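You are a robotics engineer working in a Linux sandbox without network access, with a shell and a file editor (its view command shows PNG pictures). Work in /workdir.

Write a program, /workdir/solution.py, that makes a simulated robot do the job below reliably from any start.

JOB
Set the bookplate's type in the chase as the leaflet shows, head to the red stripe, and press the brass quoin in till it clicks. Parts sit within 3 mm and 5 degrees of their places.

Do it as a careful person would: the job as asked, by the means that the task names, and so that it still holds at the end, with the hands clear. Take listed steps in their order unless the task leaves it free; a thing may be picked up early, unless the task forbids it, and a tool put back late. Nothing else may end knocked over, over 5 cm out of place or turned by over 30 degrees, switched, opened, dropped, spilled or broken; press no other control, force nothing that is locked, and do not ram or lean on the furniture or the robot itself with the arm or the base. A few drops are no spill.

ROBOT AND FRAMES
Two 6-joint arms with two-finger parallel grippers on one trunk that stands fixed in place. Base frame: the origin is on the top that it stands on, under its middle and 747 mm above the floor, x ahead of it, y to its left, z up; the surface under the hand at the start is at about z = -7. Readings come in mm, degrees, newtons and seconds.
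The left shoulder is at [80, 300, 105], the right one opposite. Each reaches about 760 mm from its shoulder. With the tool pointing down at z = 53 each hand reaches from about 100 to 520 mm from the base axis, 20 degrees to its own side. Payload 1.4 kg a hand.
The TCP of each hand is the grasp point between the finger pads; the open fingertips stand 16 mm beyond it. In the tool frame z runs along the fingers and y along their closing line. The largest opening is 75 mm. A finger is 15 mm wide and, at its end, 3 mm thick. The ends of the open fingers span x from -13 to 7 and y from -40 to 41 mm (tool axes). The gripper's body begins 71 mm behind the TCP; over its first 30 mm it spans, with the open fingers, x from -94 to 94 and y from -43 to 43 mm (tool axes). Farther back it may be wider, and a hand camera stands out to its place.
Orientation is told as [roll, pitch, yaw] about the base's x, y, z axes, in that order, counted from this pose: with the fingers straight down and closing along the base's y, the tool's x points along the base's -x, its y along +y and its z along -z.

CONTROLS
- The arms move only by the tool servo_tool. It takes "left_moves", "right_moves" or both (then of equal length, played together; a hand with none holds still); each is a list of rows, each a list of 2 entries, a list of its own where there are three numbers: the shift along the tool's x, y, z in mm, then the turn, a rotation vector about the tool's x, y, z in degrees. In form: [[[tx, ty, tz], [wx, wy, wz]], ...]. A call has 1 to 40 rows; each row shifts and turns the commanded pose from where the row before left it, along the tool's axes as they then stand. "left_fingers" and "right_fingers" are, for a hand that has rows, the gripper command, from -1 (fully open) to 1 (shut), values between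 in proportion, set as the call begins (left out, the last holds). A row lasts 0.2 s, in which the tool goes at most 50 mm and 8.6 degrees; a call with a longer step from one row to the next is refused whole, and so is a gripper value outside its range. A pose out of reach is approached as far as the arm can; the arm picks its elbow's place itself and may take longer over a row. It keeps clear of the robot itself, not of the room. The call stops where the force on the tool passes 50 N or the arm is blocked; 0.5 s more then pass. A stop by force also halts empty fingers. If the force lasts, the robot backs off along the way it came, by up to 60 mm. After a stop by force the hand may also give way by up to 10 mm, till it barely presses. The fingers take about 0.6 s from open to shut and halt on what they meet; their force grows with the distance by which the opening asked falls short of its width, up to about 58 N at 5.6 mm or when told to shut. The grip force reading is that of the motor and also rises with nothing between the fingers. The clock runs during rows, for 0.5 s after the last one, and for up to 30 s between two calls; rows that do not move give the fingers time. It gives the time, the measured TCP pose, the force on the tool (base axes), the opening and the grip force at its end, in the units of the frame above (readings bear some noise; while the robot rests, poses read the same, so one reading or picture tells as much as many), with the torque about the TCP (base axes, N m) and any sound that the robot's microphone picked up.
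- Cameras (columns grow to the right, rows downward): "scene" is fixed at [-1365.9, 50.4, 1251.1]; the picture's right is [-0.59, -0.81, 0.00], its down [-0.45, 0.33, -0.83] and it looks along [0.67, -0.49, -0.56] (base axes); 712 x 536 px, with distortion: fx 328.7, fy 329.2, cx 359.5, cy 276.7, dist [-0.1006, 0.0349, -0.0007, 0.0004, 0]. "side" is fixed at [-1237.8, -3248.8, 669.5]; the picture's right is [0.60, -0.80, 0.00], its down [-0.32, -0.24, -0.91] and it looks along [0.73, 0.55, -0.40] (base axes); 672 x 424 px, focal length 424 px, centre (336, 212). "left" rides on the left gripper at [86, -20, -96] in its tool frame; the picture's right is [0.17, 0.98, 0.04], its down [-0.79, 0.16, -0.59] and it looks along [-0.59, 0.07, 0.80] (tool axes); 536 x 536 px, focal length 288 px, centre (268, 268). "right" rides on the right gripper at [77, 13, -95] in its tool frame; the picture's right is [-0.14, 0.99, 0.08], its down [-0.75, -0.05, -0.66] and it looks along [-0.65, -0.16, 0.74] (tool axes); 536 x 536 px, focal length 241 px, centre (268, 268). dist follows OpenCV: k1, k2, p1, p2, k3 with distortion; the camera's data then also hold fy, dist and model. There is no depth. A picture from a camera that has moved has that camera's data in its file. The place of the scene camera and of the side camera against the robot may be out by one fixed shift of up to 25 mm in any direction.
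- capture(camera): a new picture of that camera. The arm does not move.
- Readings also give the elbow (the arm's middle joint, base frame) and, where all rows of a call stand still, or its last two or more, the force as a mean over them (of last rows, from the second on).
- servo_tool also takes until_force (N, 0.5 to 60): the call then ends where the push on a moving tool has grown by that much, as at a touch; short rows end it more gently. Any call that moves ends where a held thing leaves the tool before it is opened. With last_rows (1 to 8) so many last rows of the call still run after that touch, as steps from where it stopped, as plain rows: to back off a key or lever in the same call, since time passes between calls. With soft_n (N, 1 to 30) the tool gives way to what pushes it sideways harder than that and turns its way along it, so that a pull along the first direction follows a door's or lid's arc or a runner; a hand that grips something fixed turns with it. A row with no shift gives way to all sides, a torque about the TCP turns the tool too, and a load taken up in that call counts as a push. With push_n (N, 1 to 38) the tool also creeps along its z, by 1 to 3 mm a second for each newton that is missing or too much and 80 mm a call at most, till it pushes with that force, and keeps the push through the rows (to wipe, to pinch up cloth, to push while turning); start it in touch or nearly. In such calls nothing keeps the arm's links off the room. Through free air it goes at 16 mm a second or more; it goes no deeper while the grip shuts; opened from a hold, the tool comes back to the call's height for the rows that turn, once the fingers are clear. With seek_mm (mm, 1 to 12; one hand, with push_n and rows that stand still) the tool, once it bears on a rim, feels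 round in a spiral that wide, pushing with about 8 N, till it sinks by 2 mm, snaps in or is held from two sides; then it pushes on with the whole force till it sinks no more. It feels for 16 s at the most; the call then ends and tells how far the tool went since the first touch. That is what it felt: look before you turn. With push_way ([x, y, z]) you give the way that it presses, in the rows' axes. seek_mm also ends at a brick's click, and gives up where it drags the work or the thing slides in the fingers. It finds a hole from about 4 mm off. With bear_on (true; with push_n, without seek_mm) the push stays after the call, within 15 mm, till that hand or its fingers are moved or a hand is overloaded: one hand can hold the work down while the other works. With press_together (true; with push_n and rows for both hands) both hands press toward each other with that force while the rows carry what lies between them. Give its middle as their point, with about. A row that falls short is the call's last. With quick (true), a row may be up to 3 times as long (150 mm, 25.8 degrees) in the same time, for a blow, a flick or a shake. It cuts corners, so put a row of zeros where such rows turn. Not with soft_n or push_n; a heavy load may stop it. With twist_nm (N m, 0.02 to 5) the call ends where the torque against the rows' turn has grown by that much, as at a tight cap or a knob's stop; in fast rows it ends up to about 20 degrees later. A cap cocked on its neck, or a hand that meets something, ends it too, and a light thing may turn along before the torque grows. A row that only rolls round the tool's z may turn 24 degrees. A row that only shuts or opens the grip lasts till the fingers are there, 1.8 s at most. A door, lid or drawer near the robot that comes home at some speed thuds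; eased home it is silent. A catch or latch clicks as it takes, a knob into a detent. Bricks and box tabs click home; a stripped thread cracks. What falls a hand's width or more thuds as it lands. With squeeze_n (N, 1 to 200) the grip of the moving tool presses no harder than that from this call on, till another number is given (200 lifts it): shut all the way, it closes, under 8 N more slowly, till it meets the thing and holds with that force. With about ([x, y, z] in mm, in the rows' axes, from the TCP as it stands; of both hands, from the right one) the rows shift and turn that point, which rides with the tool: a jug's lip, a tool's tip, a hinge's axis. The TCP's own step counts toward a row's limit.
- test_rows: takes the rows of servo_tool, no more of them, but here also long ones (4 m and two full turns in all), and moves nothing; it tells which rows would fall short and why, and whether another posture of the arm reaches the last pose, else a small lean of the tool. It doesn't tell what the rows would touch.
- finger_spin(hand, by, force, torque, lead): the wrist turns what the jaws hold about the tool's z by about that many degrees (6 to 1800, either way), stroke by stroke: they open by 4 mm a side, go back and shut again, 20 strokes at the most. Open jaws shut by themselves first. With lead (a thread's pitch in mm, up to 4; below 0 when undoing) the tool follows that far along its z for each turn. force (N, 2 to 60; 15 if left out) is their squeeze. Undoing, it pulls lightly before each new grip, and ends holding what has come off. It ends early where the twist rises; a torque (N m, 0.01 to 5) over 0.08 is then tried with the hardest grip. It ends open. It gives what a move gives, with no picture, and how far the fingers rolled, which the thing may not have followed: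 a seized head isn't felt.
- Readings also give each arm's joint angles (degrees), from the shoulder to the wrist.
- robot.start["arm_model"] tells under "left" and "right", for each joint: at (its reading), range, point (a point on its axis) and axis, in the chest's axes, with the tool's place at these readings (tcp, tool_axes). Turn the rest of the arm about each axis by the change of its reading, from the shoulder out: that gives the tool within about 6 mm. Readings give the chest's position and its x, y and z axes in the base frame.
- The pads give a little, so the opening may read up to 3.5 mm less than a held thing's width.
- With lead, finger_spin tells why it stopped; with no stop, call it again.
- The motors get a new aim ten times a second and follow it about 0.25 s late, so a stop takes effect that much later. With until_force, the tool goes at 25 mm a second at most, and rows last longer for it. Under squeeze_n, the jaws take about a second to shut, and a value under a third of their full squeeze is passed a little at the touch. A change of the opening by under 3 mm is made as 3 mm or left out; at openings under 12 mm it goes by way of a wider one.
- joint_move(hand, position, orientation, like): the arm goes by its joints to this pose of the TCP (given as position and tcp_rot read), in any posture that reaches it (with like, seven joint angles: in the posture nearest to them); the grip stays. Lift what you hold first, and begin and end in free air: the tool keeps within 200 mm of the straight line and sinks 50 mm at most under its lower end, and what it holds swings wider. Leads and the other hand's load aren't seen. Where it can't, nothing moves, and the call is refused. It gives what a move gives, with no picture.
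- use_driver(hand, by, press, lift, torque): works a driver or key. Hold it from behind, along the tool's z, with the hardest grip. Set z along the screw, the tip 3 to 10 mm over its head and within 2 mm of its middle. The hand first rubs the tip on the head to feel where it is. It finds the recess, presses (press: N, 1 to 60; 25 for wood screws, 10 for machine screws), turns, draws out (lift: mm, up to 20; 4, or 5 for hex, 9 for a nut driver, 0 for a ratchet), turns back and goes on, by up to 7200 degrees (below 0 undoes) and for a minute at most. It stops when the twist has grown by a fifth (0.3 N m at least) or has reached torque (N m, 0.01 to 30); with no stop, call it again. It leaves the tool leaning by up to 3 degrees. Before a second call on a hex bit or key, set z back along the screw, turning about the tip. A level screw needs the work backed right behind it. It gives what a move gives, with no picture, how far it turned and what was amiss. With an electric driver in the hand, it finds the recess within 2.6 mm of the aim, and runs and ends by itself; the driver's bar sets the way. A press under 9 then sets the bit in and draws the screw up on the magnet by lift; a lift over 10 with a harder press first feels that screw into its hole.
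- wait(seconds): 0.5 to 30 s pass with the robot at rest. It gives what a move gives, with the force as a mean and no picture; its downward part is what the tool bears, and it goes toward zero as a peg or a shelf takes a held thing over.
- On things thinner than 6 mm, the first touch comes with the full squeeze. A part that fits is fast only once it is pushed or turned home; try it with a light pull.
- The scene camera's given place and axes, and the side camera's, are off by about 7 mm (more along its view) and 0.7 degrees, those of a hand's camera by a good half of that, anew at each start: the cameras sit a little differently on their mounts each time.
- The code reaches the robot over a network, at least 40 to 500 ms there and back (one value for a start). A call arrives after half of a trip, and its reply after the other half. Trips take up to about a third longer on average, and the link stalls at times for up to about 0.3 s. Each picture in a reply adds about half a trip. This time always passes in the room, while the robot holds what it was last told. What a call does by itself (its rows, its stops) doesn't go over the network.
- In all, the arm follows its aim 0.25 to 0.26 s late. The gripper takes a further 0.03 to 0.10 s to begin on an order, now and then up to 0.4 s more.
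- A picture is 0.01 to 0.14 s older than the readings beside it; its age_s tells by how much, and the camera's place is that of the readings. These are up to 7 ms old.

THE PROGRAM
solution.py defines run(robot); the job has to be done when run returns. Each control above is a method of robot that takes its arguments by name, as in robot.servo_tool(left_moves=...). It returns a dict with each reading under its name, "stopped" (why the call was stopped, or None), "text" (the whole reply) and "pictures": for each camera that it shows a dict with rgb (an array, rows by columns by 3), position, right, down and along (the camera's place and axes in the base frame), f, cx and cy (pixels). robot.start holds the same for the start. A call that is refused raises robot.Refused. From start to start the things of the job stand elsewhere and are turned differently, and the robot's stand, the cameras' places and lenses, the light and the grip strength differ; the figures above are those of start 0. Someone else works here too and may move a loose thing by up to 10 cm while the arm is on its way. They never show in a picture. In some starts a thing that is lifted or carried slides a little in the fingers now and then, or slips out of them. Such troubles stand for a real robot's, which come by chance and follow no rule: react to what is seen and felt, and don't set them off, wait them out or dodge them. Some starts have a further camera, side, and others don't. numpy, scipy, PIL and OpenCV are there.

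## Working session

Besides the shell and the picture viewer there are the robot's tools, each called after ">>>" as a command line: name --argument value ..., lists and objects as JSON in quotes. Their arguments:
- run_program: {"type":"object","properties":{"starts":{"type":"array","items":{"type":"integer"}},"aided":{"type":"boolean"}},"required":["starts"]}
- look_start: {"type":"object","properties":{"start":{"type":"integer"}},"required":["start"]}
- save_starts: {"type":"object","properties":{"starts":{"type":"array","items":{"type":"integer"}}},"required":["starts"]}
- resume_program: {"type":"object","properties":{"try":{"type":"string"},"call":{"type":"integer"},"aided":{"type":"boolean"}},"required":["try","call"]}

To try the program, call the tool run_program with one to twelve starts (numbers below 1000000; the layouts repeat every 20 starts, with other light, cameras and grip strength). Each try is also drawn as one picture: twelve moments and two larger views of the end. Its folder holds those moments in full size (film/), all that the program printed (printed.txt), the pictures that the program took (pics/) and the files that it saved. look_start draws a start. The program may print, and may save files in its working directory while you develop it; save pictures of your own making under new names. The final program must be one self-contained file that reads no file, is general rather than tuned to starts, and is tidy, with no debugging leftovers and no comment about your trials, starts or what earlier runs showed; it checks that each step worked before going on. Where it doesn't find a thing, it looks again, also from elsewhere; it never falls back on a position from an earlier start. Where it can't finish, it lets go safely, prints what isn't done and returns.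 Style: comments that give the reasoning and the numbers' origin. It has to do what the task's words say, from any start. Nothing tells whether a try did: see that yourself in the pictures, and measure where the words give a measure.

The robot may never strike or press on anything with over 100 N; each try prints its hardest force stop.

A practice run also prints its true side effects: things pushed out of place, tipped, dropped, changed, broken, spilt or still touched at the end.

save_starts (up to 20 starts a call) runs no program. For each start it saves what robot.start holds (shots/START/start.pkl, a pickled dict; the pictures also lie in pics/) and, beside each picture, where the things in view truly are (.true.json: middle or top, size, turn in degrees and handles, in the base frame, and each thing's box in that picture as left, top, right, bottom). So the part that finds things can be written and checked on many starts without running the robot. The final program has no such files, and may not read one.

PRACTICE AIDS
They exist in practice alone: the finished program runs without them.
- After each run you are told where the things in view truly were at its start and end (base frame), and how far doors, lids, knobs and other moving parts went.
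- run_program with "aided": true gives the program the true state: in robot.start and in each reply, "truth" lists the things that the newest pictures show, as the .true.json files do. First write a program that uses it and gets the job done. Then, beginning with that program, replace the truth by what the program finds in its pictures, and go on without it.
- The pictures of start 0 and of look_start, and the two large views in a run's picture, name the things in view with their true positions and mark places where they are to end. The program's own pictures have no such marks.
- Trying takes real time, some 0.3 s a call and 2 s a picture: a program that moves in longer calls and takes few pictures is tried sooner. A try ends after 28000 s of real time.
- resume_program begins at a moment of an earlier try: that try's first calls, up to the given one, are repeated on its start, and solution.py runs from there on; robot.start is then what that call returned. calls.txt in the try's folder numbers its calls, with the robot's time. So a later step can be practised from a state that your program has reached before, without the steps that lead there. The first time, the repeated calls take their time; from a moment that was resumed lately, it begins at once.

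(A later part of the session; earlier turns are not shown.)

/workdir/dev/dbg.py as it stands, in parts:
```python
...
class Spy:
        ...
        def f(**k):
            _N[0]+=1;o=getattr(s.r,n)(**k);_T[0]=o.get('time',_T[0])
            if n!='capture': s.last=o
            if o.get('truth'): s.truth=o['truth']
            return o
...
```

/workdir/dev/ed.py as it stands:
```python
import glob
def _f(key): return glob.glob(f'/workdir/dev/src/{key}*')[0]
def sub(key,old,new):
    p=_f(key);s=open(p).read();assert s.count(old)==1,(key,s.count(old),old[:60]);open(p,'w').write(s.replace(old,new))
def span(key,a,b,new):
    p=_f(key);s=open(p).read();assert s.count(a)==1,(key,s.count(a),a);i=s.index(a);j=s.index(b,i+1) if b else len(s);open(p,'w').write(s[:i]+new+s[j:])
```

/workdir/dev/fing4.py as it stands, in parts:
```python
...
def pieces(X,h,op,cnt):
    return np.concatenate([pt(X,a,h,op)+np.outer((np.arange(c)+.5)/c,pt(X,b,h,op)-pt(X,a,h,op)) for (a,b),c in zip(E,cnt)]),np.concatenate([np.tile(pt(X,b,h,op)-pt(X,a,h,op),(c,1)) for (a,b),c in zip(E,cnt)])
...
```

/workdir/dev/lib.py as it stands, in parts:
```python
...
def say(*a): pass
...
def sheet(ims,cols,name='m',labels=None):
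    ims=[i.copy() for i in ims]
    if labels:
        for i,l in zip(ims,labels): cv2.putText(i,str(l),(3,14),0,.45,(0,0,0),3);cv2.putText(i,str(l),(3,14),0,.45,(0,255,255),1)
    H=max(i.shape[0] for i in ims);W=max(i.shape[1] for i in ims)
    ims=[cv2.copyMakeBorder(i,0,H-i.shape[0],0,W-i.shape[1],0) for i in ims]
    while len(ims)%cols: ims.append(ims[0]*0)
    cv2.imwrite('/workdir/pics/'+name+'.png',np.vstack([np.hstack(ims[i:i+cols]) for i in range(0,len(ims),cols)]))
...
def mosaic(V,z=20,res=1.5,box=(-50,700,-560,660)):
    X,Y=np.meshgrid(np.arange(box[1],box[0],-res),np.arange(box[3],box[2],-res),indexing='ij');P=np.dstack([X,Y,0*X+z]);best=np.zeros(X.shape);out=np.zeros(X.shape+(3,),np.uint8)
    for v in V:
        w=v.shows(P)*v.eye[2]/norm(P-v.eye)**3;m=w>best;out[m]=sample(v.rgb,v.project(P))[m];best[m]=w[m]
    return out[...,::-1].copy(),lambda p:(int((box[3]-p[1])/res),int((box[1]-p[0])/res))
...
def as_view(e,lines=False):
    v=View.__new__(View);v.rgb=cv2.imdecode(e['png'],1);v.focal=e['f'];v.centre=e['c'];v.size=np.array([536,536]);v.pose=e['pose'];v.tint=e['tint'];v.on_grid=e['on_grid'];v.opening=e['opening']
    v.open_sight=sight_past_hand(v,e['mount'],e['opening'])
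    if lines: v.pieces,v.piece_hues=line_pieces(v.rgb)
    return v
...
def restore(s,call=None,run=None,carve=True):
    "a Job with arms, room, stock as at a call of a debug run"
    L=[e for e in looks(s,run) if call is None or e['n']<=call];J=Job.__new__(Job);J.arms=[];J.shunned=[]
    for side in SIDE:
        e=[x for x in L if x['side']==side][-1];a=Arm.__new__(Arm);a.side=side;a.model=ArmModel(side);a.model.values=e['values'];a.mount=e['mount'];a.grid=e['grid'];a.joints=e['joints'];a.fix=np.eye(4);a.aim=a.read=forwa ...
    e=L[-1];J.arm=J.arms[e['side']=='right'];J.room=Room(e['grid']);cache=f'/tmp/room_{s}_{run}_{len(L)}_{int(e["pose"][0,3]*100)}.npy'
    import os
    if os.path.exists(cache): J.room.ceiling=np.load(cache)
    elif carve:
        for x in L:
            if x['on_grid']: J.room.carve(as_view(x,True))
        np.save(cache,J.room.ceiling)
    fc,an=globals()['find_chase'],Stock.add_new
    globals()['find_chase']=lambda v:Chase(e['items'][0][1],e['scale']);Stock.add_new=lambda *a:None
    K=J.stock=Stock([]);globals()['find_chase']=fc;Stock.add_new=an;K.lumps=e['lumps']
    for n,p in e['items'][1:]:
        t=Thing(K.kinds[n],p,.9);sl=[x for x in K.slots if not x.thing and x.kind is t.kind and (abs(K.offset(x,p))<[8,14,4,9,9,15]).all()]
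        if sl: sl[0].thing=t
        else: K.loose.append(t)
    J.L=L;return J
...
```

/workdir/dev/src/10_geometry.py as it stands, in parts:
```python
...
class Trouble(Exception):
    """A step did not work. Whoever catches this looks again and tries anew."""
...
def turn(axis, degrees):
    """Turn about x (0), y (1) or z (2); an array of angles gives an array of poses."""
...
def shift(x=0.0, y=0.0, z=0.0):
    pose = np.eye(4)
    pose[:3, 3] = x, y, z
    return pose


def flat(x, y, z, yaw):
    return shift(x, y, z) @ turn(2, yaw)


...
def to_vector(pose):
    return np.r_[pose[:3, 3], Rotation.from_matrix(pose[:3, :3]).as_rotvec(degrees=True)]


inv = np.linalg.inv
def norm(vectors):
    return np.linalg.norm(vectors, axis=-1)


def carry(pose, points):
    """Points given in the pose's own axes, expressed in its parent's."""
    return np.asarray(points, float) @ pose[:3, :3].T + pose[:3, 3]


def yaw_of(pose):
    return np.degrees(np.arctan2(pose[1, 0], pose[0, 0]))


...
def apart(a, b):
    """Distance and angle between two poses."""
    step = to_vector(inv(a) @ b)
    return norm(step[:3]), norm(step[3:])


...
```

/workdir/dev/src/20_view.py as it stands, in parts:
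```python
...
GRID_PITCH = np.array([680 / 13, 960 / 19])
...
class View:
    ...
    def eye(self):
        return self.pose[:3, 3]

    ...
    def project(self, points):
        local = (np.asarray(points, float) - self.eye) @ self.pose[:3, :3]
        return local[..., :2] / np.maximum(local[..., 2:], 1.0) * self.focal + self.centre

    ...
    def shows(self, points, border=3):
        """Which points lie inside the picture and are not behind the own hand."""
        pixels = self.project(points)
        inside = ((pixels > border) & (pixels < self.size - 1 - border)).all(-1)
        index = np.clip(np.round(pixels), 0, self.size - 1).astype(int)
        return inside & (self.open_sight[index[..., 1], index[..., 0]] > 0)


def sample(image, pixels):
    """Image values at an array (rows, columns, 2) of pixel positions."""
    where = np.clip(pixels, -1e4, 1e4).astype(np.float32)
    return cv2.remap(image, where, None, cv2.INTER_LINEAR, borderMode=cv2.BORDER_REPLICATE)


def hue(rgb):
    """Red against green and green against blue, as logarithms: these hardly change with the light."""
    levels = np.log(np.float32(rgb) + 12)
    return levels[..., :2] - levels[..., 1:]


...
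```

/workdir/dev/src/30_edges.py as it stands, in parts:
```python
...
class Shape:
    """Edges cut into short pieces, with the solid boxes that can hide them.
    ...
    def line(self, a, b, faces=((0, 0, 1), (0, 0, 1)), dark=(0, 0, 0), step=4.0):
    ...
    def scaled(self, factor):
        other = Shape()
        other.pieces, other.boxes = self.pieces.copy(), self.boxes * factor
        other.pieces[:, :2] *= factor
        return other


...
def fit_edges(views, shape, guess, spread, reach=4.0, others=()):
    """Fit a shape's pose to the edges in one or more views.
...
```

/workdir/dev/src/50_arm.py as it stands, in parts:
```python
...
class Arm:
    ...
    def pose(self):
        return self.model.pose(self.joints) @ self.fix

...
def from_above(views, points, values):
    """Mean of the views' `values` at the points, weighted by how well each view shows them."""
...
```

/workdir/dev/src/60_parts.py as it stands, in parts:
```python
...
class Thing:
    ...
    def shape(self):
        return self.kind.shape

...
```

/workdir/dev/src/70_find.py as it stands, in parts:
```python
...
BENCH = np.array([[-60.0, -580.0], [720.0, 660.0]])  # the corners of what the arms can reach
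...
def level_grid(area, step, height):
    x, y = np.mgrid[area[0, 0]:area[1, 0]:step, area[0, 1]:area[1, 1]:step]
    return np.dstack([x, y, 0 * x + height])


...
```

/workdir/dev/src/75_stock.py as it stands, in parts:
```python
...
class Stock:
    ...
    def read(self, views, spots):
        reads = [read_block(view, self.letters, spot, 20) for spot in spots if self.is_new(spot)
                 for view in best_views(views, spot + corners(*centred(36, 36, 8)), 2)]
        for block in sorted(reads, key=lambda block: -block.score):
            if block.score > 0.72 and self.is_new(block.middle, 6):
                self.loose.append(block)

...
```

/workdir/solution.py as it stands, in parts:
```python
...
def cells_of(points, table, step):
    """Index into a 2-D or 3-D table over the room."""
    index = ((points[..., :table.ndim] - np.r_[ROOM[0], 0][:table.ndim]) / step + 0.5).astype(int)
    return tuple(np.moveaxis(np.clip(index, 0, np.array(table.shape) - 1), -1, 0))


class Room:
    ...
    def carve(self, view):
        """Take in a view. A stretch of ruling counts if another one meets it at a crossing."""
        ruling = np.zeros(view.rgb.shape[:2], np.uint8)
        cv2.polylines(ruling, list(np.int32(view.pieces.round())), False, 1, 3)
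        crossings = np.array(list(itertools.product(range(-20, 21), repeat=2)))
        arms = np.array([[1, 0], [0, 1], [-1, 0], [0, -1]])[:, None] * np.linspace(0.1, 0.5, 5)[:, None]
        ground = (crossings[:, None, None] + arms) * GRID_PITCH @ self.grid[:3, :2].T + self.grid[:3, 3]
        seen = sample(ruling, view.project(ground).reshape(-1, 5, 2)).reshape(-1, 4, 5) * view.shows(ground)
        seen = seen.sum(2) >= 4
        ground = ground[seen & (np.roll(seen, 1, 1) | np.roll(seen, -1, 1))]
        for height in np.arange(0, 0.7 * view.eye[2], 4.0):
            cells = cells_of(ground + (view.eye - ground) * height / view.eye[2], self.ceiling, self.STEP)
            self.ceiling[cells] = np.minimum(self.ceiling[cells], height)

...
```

View /workdir/pics/m.png

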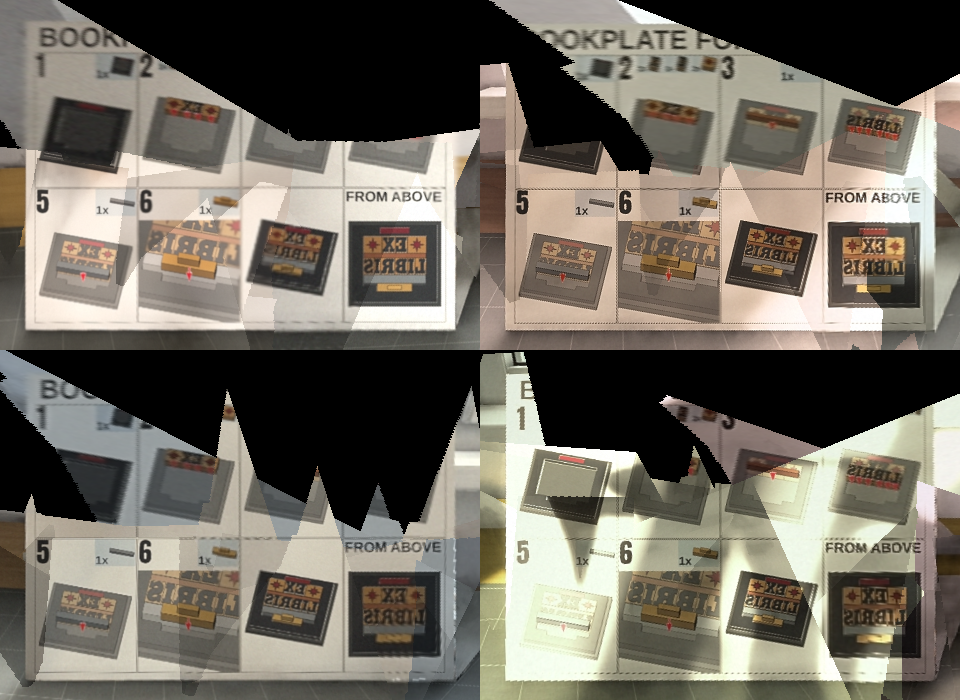

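```bash
cd /workdir/dev && cp src/80_room.py /tmp/80_old.py && cat > src/80_room.py <<'E'
# ======================================================================================
# Where there is room. The leaflet is found by its outline. Bottles, bookends, cloth and
# walls are all paler than the mat: they are where most views see something pale.
# ======================================================================================

ROOM = np.array([[-200.0, -720.0], [860.0, 800.0]])
# The corners of the leaflet's board, of 430 by 308 mm, which leans back by 30 degrees.
LEAFLET = np.array([[-215, 154, 272], [-215, 0, 4.7], [215, 0, 4.7], [215, 154, 272]])


def cells_of(points, table, step):
    """Index into a 2-D or 3-D table over the room."""
    index = ((points[..., :table.ndim] - np.r_[ROOM[0], 0][:table.ndim]) / step + 0.5).astype(int)
    return tuple(np.moveaxis(np.clip(index, 0, np.array(table.shape) - 1), -1, 0))


def bare_mat(view, grid):
    """Points of the ruling that the view shows. A stretch counts if another one meets it at a crossing."""
    ruling = np.zeros(view.rgb.shape[:2], np.uint8)
    cv2.polylines(ruling, list(np.int32(view.pieces.round())), False, 1, 3)
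    crossings = np.array(list(itertools.product(range(-20, 21), repeat=2)))
    stretches = np.array([[1, 0], [0, 1], [-1, 0], [0, -1]])[:, None] * np.linspace(0.1, 0.5, 5)[:, None]
    ground = (crossings[:, None, None] + stretches) * GRID_PITCH @ grid[:3, :2].T + grid[:3, 3]
    seen = (sample(ruling, view.project(ground).reshape(-1, 5, 2)).reshape(-1, 4, 5) * view.shows(ground)).sum(2) >= 4
    return ground[seen & (np.roll(seen, 1, 1) | np.roll(seen, -1, 1))].reshape(-1, 3)


def paleness(view, ground):
    """1 where the picture is clearly lighter than the nearest bare mat, and neither wood nor the green mat."""
    small = cv2.medianBlur(cv2.resize(view.rgb, None, fx=0.25, fy=0.25, interpolation=cv2.INTER_AREA), 3)
    level, colour = np.log(small.mean(2, dtype=np.float32) + 20), hue(small) - view.tint
    seeds = np.zeros_like(level)
    seeds[tuple(np.int32(view.project(ground) / 4).T[::-1])] = 1
    near = [sum(cv2.GaussianBlur(image, (0, 0), width) / width**2 for width in (3, 10, 40))
            for image in (seeds * level, seeds)]
    pale = np.clip((level - near[0] / (near[1] + 1e-20) - 0.08) / 0.15, 0, 1)
    pale *= (colour.sum(2) < 0.35) & (colour @ [-1, 1] < 0.25)
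    return cv2.resize(cv2.morphologyEx(pale, cv2.MORPH_CLOSE, np.ones((3, 3))), tuple(view.size))


def find_leaflet(views, grid):
    """The corners of the leaflet's board. Its foot is a long pale edge that faces the robot."""
    points, outline, found = level_grid(ROOM, 5.0, LEAFLET[1, 2]), Shape(), []
    pale = np.float32(from_above(views, points, lambda view: paleness(view, bare_mat(view, grid))))
    wood = np.float32(from_above(views, points, warmth))
    for (a, b), outward in zip(itertools.pairwise(LEAFLET), ((-1, 0, 0), (0, -1, 0), (1, 0, 0))):
        outline.line(a, b, [(0, -0.87, 0.5)] * 2, outward, step=12)
    for yaw in range(-150, -29, 3):
        behind, before = (cv2.line(np.zeros((91, 91), np.float32), *np.int32(45.5 + ends[:, 1::-1]), 1, 2)
                          for ends in carry(turn(2, yaw), [[[-42, y, 0], [42, y, 0]] for y in (2, -3)]))
        match = (cv2.filter2D(pale, -1, behind - before) - cv2.filter2D(wood, -1, before)) / behind.sum()
        found.append((match.max(), flat(*points[np.unravel_index(match.argmax(), match.shape)][:2], 0, yaw)))
    guess = max(found, key=lambda pair: pair[0])[1]
    fit = max((fit_edges(views, outline, guess @ shift(x), [20, 8, 0, 0, 0, 3, 0.06], reach=20) for x in range(-60, 61, 20)),
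              key=lambda fit: fit.score)
    say('leaflet', fit.score, fit.size, fit.pose[:2, 3], yaw_of(fit.pose), to_vector(inv(guess) @ fit.pose).round())  #D
    if fit.score < 0.4:
        raise Trouble("the leaflet was not found")
    return carry(fit.pose, LEAFLET * fit.size)


class Room:
    STEP = 10.0

    def __init__(self, views, grid):
        self.grid, self.leaflet, self.spots = grid, find_leaflet(views, grid), level_grid(ROOM, self.STEP, 0.0)
        self.levels = np.arange(30, 300, 20)  # from just over the parts, of which some are pale too
        self.air = self.spots[:, :, None] + np.outer(self.levels, [0, 0, 1])
        self.votes, self.voices = np.zeros((2, *self.air.shape[:3]), np.float32)
        self.ruled = np.zeros(self.spots.shape[:2], bool)
        self.cameras, self.open_mat, self.doubt = [], None, None
        for view in views:
            self.take_in(view)

    def take_in(self, view):
        """Let a view vote on every cell of air that it shows, unless a like view has done so."""
        if not view.on_grid or any(max(np.divide(apart(view.pose, pose), (60, 20))) < 1 for pose in self.cameras):
            return
        ground = bare_mat(view, self.grid)
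        if len(ground) < 40:
            return
        self.cameras.append(view.pose)
        self.ruled[cells_of(ground, self.ruled, self.STEP)] = True
        # Against the leaflet nothing can be told.
        board = np.linspace(*np.linspace(self.leaflet[:2], self.leaflet[:1:-1], 20).swapaxes(0, 1), 20).reshape(-1, 3)
        ahead, telling = board[(board - view.eye) @ view.pose[:3, 2] > 10], np.ones(view.rgb.shape[:2], np.float32)
        if len(ahead):
            cv2.fillConvexPoly(telling, cv2.convexHull(np.int32(view.project(ahead))), 0)
        shown = view.shows(self.air)
        pixels = tuple(np.int32(view.project(self.air[shown]) + 0.5).T[::-1])
        voice = telling[pixels] * np.minimum(300 / norm(self.air[shown] - view.eye), 1) ** 2
        self.voices[shown] += voice
        self.votes[shown] += voice * paleness(view, ground)[pixels]

    def settle(self, lumps):
        """Work out for each cell of air how likely it is taken up, with a soft rim of about 20 mm."""
        share = (self.votes + 0.12) / (self.voices + 0.25)  # what no view shows comes out slightly doubtful
        solid = np.minimum.accumulate(np.clip((share - 0.45) / 0.3, 0, 1), axis=2)  # nothing floats
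        solid = solid[..., np.clip(np.arange(-2, 2 * len(self.levels)) // 2, 0, len(self.levels) - 1)]
        for lump in lumps:  # often only one flank of it was seen
            solid[norm(self.spots - lump) < 35, :5] += 0.2
        under = cv2.fillConvexPoly(np.zeros(self.ruled.shape), np.int32((self.leaflet[:, 1::-1] - ROOM[0, ::-1]) / self.STEP), 1)
        mat = ndimage.binary_closing(self.ruled, np.ones((6, 6))) & (solid[..., 0] < 0.3) & (under == 0)
        self.open_mat, self.doubt = mat, ndimage.gaussian_filter(solid, 1.2)


E
python3 - <<'E'
import re
s=open('/workdir/dev/lib.py').read()
i=s.index("J.room=Room(e['grid'])");j=s.index("    fc,an=")
s=s[:i]+"""J.room=None
    if carve:
        J.room=Room([as_view(x,True) for x in L[:18] if x['on_grid']],e['grid'])
        for x in L[18:]:
            if x['on_grid'] and not any(max(np.divide(apart(x['pose'],p),(60,20)))<1 for p in J.room.cameras): J.room.take_in(as_view(x,True))
"""+s[j:]
open('/workdir/dev/lib.py','w').write(s)
E
cat > t16.py <<'E'
from lib import *
import lib
lib.say=print
ims=[];S=sys.argv[2:]
for s in S:
    t=time.time();J=restore(s,int(sys.argv[1]));R=J.room;R.settle([]);print(s,round(time.time()-t,1),len(R.cameras));V=[as_view(e) for e in J.L[:18]];im,f=mosaic(V,0,3.2,(-150,850,-720,780))
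    for lev,col in ((3,(0,255,255)),(8,(0,128,255)),(15,(0,0,255))):
        for i,j in np.argwhere(R.doubt[:,:,lev]>.2): cv2.circle(im,f(R.spots[i,j]),int(R.doubt[i,j,lev]>.5),col,-1)
    for p in R.spots[R.open_mat&~ndimage.binary_erosion(R.open_mat)]: cv2.circle(im,f(p),0,(0,255,0),-1)
    cv2.polylines(im,[np.array([f(p) for p in R.leaflet])],True,(255,0,0),1);ims.append(im)
sheet(ims,3,labels=S)
E
python3 t16.py 34 117 101 105 106 115 116
```

```text
Traceback (most recent call last):
  File "/workdir/dev/t16.py", line 6, in <module>
    t=time.time();J=restore(s,int(sys.argv[1]));R=J.room;R.settle([]);print(s,round(time.time()-t,1),len(R.cameras));V=[as_view(e) for e in J.L[:18]];im,f=mosaic(V,0,3.2,(-150,850,-720,780))
                    ~~~~~~~^^^^^^^^^^^^^^^^^^^^
  File "/workdir/dev/lib.py", line 105, in restore
    J.room=Room([as_view(x,True) for x in L[:18] if x['on_grid']],e['grid'])
           ~~~~^^^^^^^^^^^^^^^^^^^^^^^^^^^^^^^^^^^^^^^^^^^^^^^^^^^^^^^^^^^^^
  File "/workdir/dev/src/80_room.py", line 66, in __init__
    self.grid, self.leaflet, self.spots = grid, find_leaflet(views, grid), level_grid(ROOM, self.STEP, 0.0)
                                                ~~~~~~~~~~~~^^^^^^^^^^^^^
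  File "/workdir/dev/src/80_room.py", line 44, in find_leaflet
    pale = np.float32(from_above(views, points, lambda view: paleness(view, bare_mat(view, grid))))
                      ~~~~~~~~~~^^^^^^^^^^^^^^^^^^^^^^^^^^^^^^^^^^^^^^^^^^^^^^^^^^^^^^^^^^^^^^^^^^
  File "/workdir/dev/src/50_arm.py", line 157, in from_above
    total, weights = total + weight * sample(values(view), view.project(points)), weights + weight
                                             ~~~~~~^^^^^^
  File "/workdir/dev/src/80_room.py", line 44, in <lambda>
    pale = np.float32(from_above(views, points, lambda view: paleness(view, bare_mat(view, grid))))
                                                             ~~~~~~~~^^^^^^^^^^^^^^^^^^^^^^^^^^^^
  File "/workdir/dev/src/80_room.py", line 33, in paleness
    seeds[tuple(np.int32(view.project(ground) / 4).T[::-1])] = 1
    ~~~~~^^^^^^^^^^^^^^^^^^^^^^^^^^^^^^^^^^^^^^^^^^^^^^^^^^^
IndexError: index 134 is out of bounds for axis 1 with size 134
```

```bash
cd /workdir/dev && python3 - <<'E'
from ed import *
sub('80','''    return ground[seen & (np.roll(seen, 1, 1) | np.roll(seen, -1, 1))].reshape(-1, 3)
''','''    ground = ground[seen & (np.roll(seen, 1, 1) | np.roll(seen, -1, 1))]
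    return ground[view.shows(ground)]
''')
sub('80','''    near = [sum(cv2.GaussianBlur(image, (0, 0), width) / width**2 for width in (3, 10, 40))
            for image in (seeds * level, seeds)]
    pale = np.clip((level - near[0] / (near[1] + 1e-20) - 0.08) / 0.15, 0, 1)
''','''    level -= np.median(level)  # which stands in where no mat is near
    total, weight = (sum(cv2.GaussianBlur(image, (0, 0), width) / width**2 for width in (3, 10, 40))
                     for image in (seeds * level, seeds))
    pale = np.clip((level - total / (weight + 1e-12) - 0.08) / 0.15, 0, 1)
''')
E
python3 t16.py 34 117 101 105 106 115 116
```

```text
leaflet 0.8513118354985902 1.0506328607938884 [514.16  71.75] -88.63642205213526 [ 8. -1.  0. -0.  0. -2.]
117 2.3 18
leaflet 0.1407497802832053 1.0398805674378049 [-189.4   503.19] -29.389629611269015 [-23.  -9.  -0.   0.  -0.   1.]Traceback (most recent call last):
  File "/workdir/dev/t16.py", line 6, in <module>
    t=time.time();J=restore(s,int(sys.argv[1]));R=J.room;R.settle([]);print(s,round(time.time()-t,1),len(R.cameras));V=[as_view(e) for e in J.L[:18]];im,f=mosaic(V,0,3.2,(-150,850,-720,780))
                    ~~~~~~~^^^^^^^^^^^^^^^^^^^^
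  File "/workdir/dev/lib.py", line 105, in restore
    J.room=Room([as_view(x,True) for x in L[:18] if x['on_grid']],e['grid'])
           ~~~~^^^^^^^^^^^^^^^^^^^^^^^^^^^^^^^^^^^^^^^^^^^^^^^^^^^^^^^^^^^^^
  File "/workdir/dev/src/80_room.py", line 68, in __init__
    self.grid, self.leaflet, self.spots = grid, find_leaflet(views, grid), level_grid(ROOM, self.STEP, 0.0)
                                                ~~~~~~~~~~~~^^^^^^^^^^^^^
  File "/workdir/dev/src/80_room.py", line 60, in find_leaflet
    raise Trouble("the leaflet was not found")
lib.Trouble: the leaflet was not found
```

```bash
cd /workdir/dev && python3 - <<'E'
from ed import *
span('80','def find_leaflet(','    say(\'leaflet\'','''def find_leaflet(views, grid):
    """The corners of the leaflet's board. Its foot is a long pale edge that faces the robot."""
    points, outline = level_grid(BENCH + [[250, 0], [100, 0]], 5.0, LEAFLET[1, 2]), Shape()
    pale = np.float32(from_above(views, points, lambda view: paleness(view, bare_mat(view, grid))))
    wood = np.float32(from_above(views, points, warmth))
    for (a, b), outward in zip(itertools.pairwise(LEAFLET), ((-1, 0, 0), (0, -1, 0), (1, 0, 0))):
        outline.line(a, b, [(0, -0.87, 0.5)] * 2, outward, step=12)
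    yaws, matches = np.arange(-150, -29, 3), []
    for yaw in yaws:
        behind, before = (cv2.line(np.zeros((91, 91), np.float32), *np.int32(45.5 + ends[:, 1::-1]), 1, 2)
                          for ends in carry(turn(2, yaw), [[[-42, y, 0], [42, y, 0]] for y in (2, -3)]))
        matches.append((cv2.filter2D(pale, -1, behind - before) - cv2.filter2D(wood, -1, before)) / behind.sum())
    match = np.max(matches, axis=0)
    peaks = np.argwhere(match == ndimage.maximum_filter(match, 21))
    guesses = [flat(*points[i, j, :2], 0, yaws[np.argmax(matches, axis=0)[i, j]]) @ shift(x)
               for i, j in peaks[np.argsort(-match[tuple(peaks.T)])[:3]] for x in range(-50, 51, 25)]
    fit = max((fit_edges(views, outline, guess, [20, 8, 0, 0, 0, 3, 0.06], reach=20) for guess in guesses),
              key=lambda fit: fit.score * (fit.count > 100))
''')
sub('80',", to_vector(inv(guess) @ fit.pose).round())  #D",")  #D")
E
python3 t16.py 34 117 101 105 106 115 116
```

```text
leaflet 0.8513118354985902 1.0506328607938884 [514.16  71.75] -88.63642205213526
117 2.4 18
leaflet 0.8663040698106679 1.0065163649201112 [430.91 172.81] -89.82310121273255
101 2.5 18
leaflet 0.877358562486784 1.0441345200312675 [500.49 174.08] -83.65038295562208
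105 2.5 18
leaflet 0.8864120547438696 0.9181361545346253 [552.42 -63.43] -81.07709589152643
106 2.5 18
leaflet 0.7660566942784656 1.0260847023274267 [435.66  42.49] -78.38365431070116
115 2.6 18
leaflet 0.6407144210250639 1.0023873861821013 [435.64 142.13] -88.47252581343764
116 2.6 17
```

View /workdir/pics/m.png

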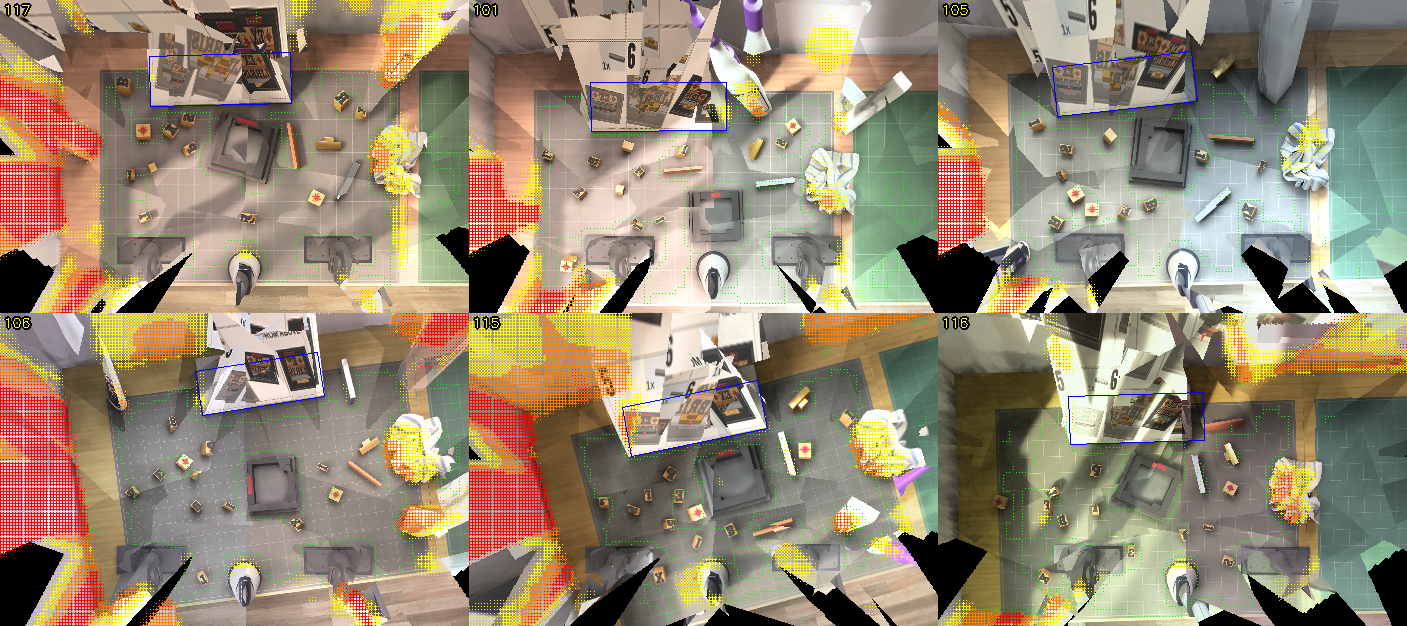

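```bash
cd /workdir/dev && python3 - <<'E'
from ed import *
span('80','def bare_mat(','def find_leaflet(','''def bare_mat(view, grid):
    """The corners of those quarters of the mat's cells of which the view shows both ruled sides."""
    ruling = np.zeros(view.rgb.shape[:2], np.uint8)
    cv2.polylines(ruling, list(np.int32(view.pieces.round())), False, 1, 3)
    crossings, ways = np.array(list(itertools.product(itertools.product(range(-18, 19), repeat=2),
                                                      itertools.product((-0.5, 0.5), repeat=2)))).swapaxes(0, 1)

    def in_quarters(shares):
        return (crossings[:, None] + ways[:, None] * shares) * GRID_PITCH @ grid[:3, :2].T + grid[:3, 3]

    seen = True
    for side in np.eye(2):
        points = in_quarters(np.outer(np.linspace(0.2, 1, 5), side))
        seen &= (sample(ruling, view.project(points)) * view.shows(points)).sum(1) >= 4
    return in_quarters([[0, 0], [1, 0], [1, 1], [0, 1]])[seen]


def foreignness(view, quarters):
    """How likely each pixel shows something that stands on the bench: 1 if it is clearly paler than the
    nearest bare mat, 0 if it is bare mat, wood or the green mat, and 0.6 if it is grey but not ruled."""
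    small = cv2.medianBlur(cv2.resize(view.rgb, None, fx=0.25, fy=0.25, interpolation=cv2.INTER_AREA), 3)
    level, colour = np.log(small.mean(2, dtype=np.float32) + 20), hue(small) - view.tint
    level -= np.median(level)  # which stands in where no mat is near
    bare = np.zeros_like(level)
    for quarter in view.project(quarters):
        cv2.fillConvexPoly(bare, np.int32(quarter - 1.5), 1, shift=2)
    total, weight = (sum(cv2.GaussianBlur(image, (0, 0), width) / width**2 for width in (3, 10, 40))
                     for image in (bare * level, bare))
    pale = np.clip((level - total / (weight + 1e-12) - 0.08) / 0.15, 0, 1)
    foreign = np.maximum(pale, 0.6 * (1 - bare)) * (colour.sum(2) < 0.35) * (colour @ [-1, 1] < 0.25)
    return cv2.resize(cv2.dilate(foreign, np.ones((3, 3))), tuple(view.size))


''')
sub('80','''pale = np.float32(from_above(views, points, lambda view: paleness(view, bare_mat(view, grid))))''','''pale = np.float32(from_above(views, points, lambda view: foreignness(view, bare_mat(view, grid)) ** 2))''')
sub('80','''    guesses = [flat(*points[i, j, :2], 0, yaws[np.argmax(matches, axis=0)[i, j]]) @ shift(x)
               for i, j in peaks[np.argsort(-match[tuple(peaks.T)])[:3]] for x in range(-50, 51, 25)]
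    fit = max((fit_edges(views, outline, guess, [20, 8, 0, 0, 0, 3, 0.06], reach=20) for guess in guesses),
              key=lambda fit: fit.score * (fit.count > 100))
''','''
    def best_of(guesses):
        fits = [(fit_edges(views, outline.scaled(size), pose, [20, 8, 0, 0, 0, 3, 0.04], reach=16), size) for pose, size in guesses]
        return max(fits, key=lambda pair: pair[0].score * (pair[0].count > 100))

    fit, size = best_of((flat(*points[i, j, :2], 0, yaws[np.argmax(matches, axis=0)[i, j]]), 0.9)
                        for i, j in peaks[np.argsort(-match[tuple(peaks.T)])[:4]])
    fit, size = best_of((fit.pose @ shift(x), size) for x in range(-50, 51, 20) for size in (0.92, 1.02))
''')
sub('80',"fit.score, fit.size, fit.pose","fit.score, size * fit.size, fit.pose")
sub('80',"LEAFLET * fit.size)","LEAFLET * size * fit.size)")
sub('80','''        ground = bare_mat(view, self.grid)
        if len(ground) < 40:
            return
        self.cameras.append(view.pose)
        self.ruled[cells_of(ground, self.ruled, self.STEP)] = True
''','''        quarters = bare_mat(view, self.grid)
        if len(quarters) < 6:
            return
        self.cameras.append(view.pose)
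        self.ruled[cells_of(quarters, self.ruled, self.STEP)] = True
''')
sub('80','paleness(view, ground)[pixels]','foreignness(view, quarters)[pixels]')
E
python3 t16.py 34 117 101 105 106 115 116
```

```text
leaflet 0.8518118724323748 1.0505999912261543 [514.17  71.75] -88.63351652241955
117 3.0 18
leaflet 0.8664309244773465 1.0065176394351654 [430.91 172.81] -89.82276905080138
101 2.8 18
leaflet 0.8783110899269208 1.0440341660088108 [500.47 174.12] -83.65656330417426
105 2.9 18
leaflet 0.884969309081148 0.9181350341225558 [552.42 -63.44] -81.07625783352772
106 2.9 18
leaflet 0.851740555808116 1.0523384228396868 [434.44  47.98] -78.38354539084546
115 2.9 18
leaflet 0.8013052987910179 0.9068680027420231 [435.29 162.79] -88.4629133667898
116 2.8 17
```

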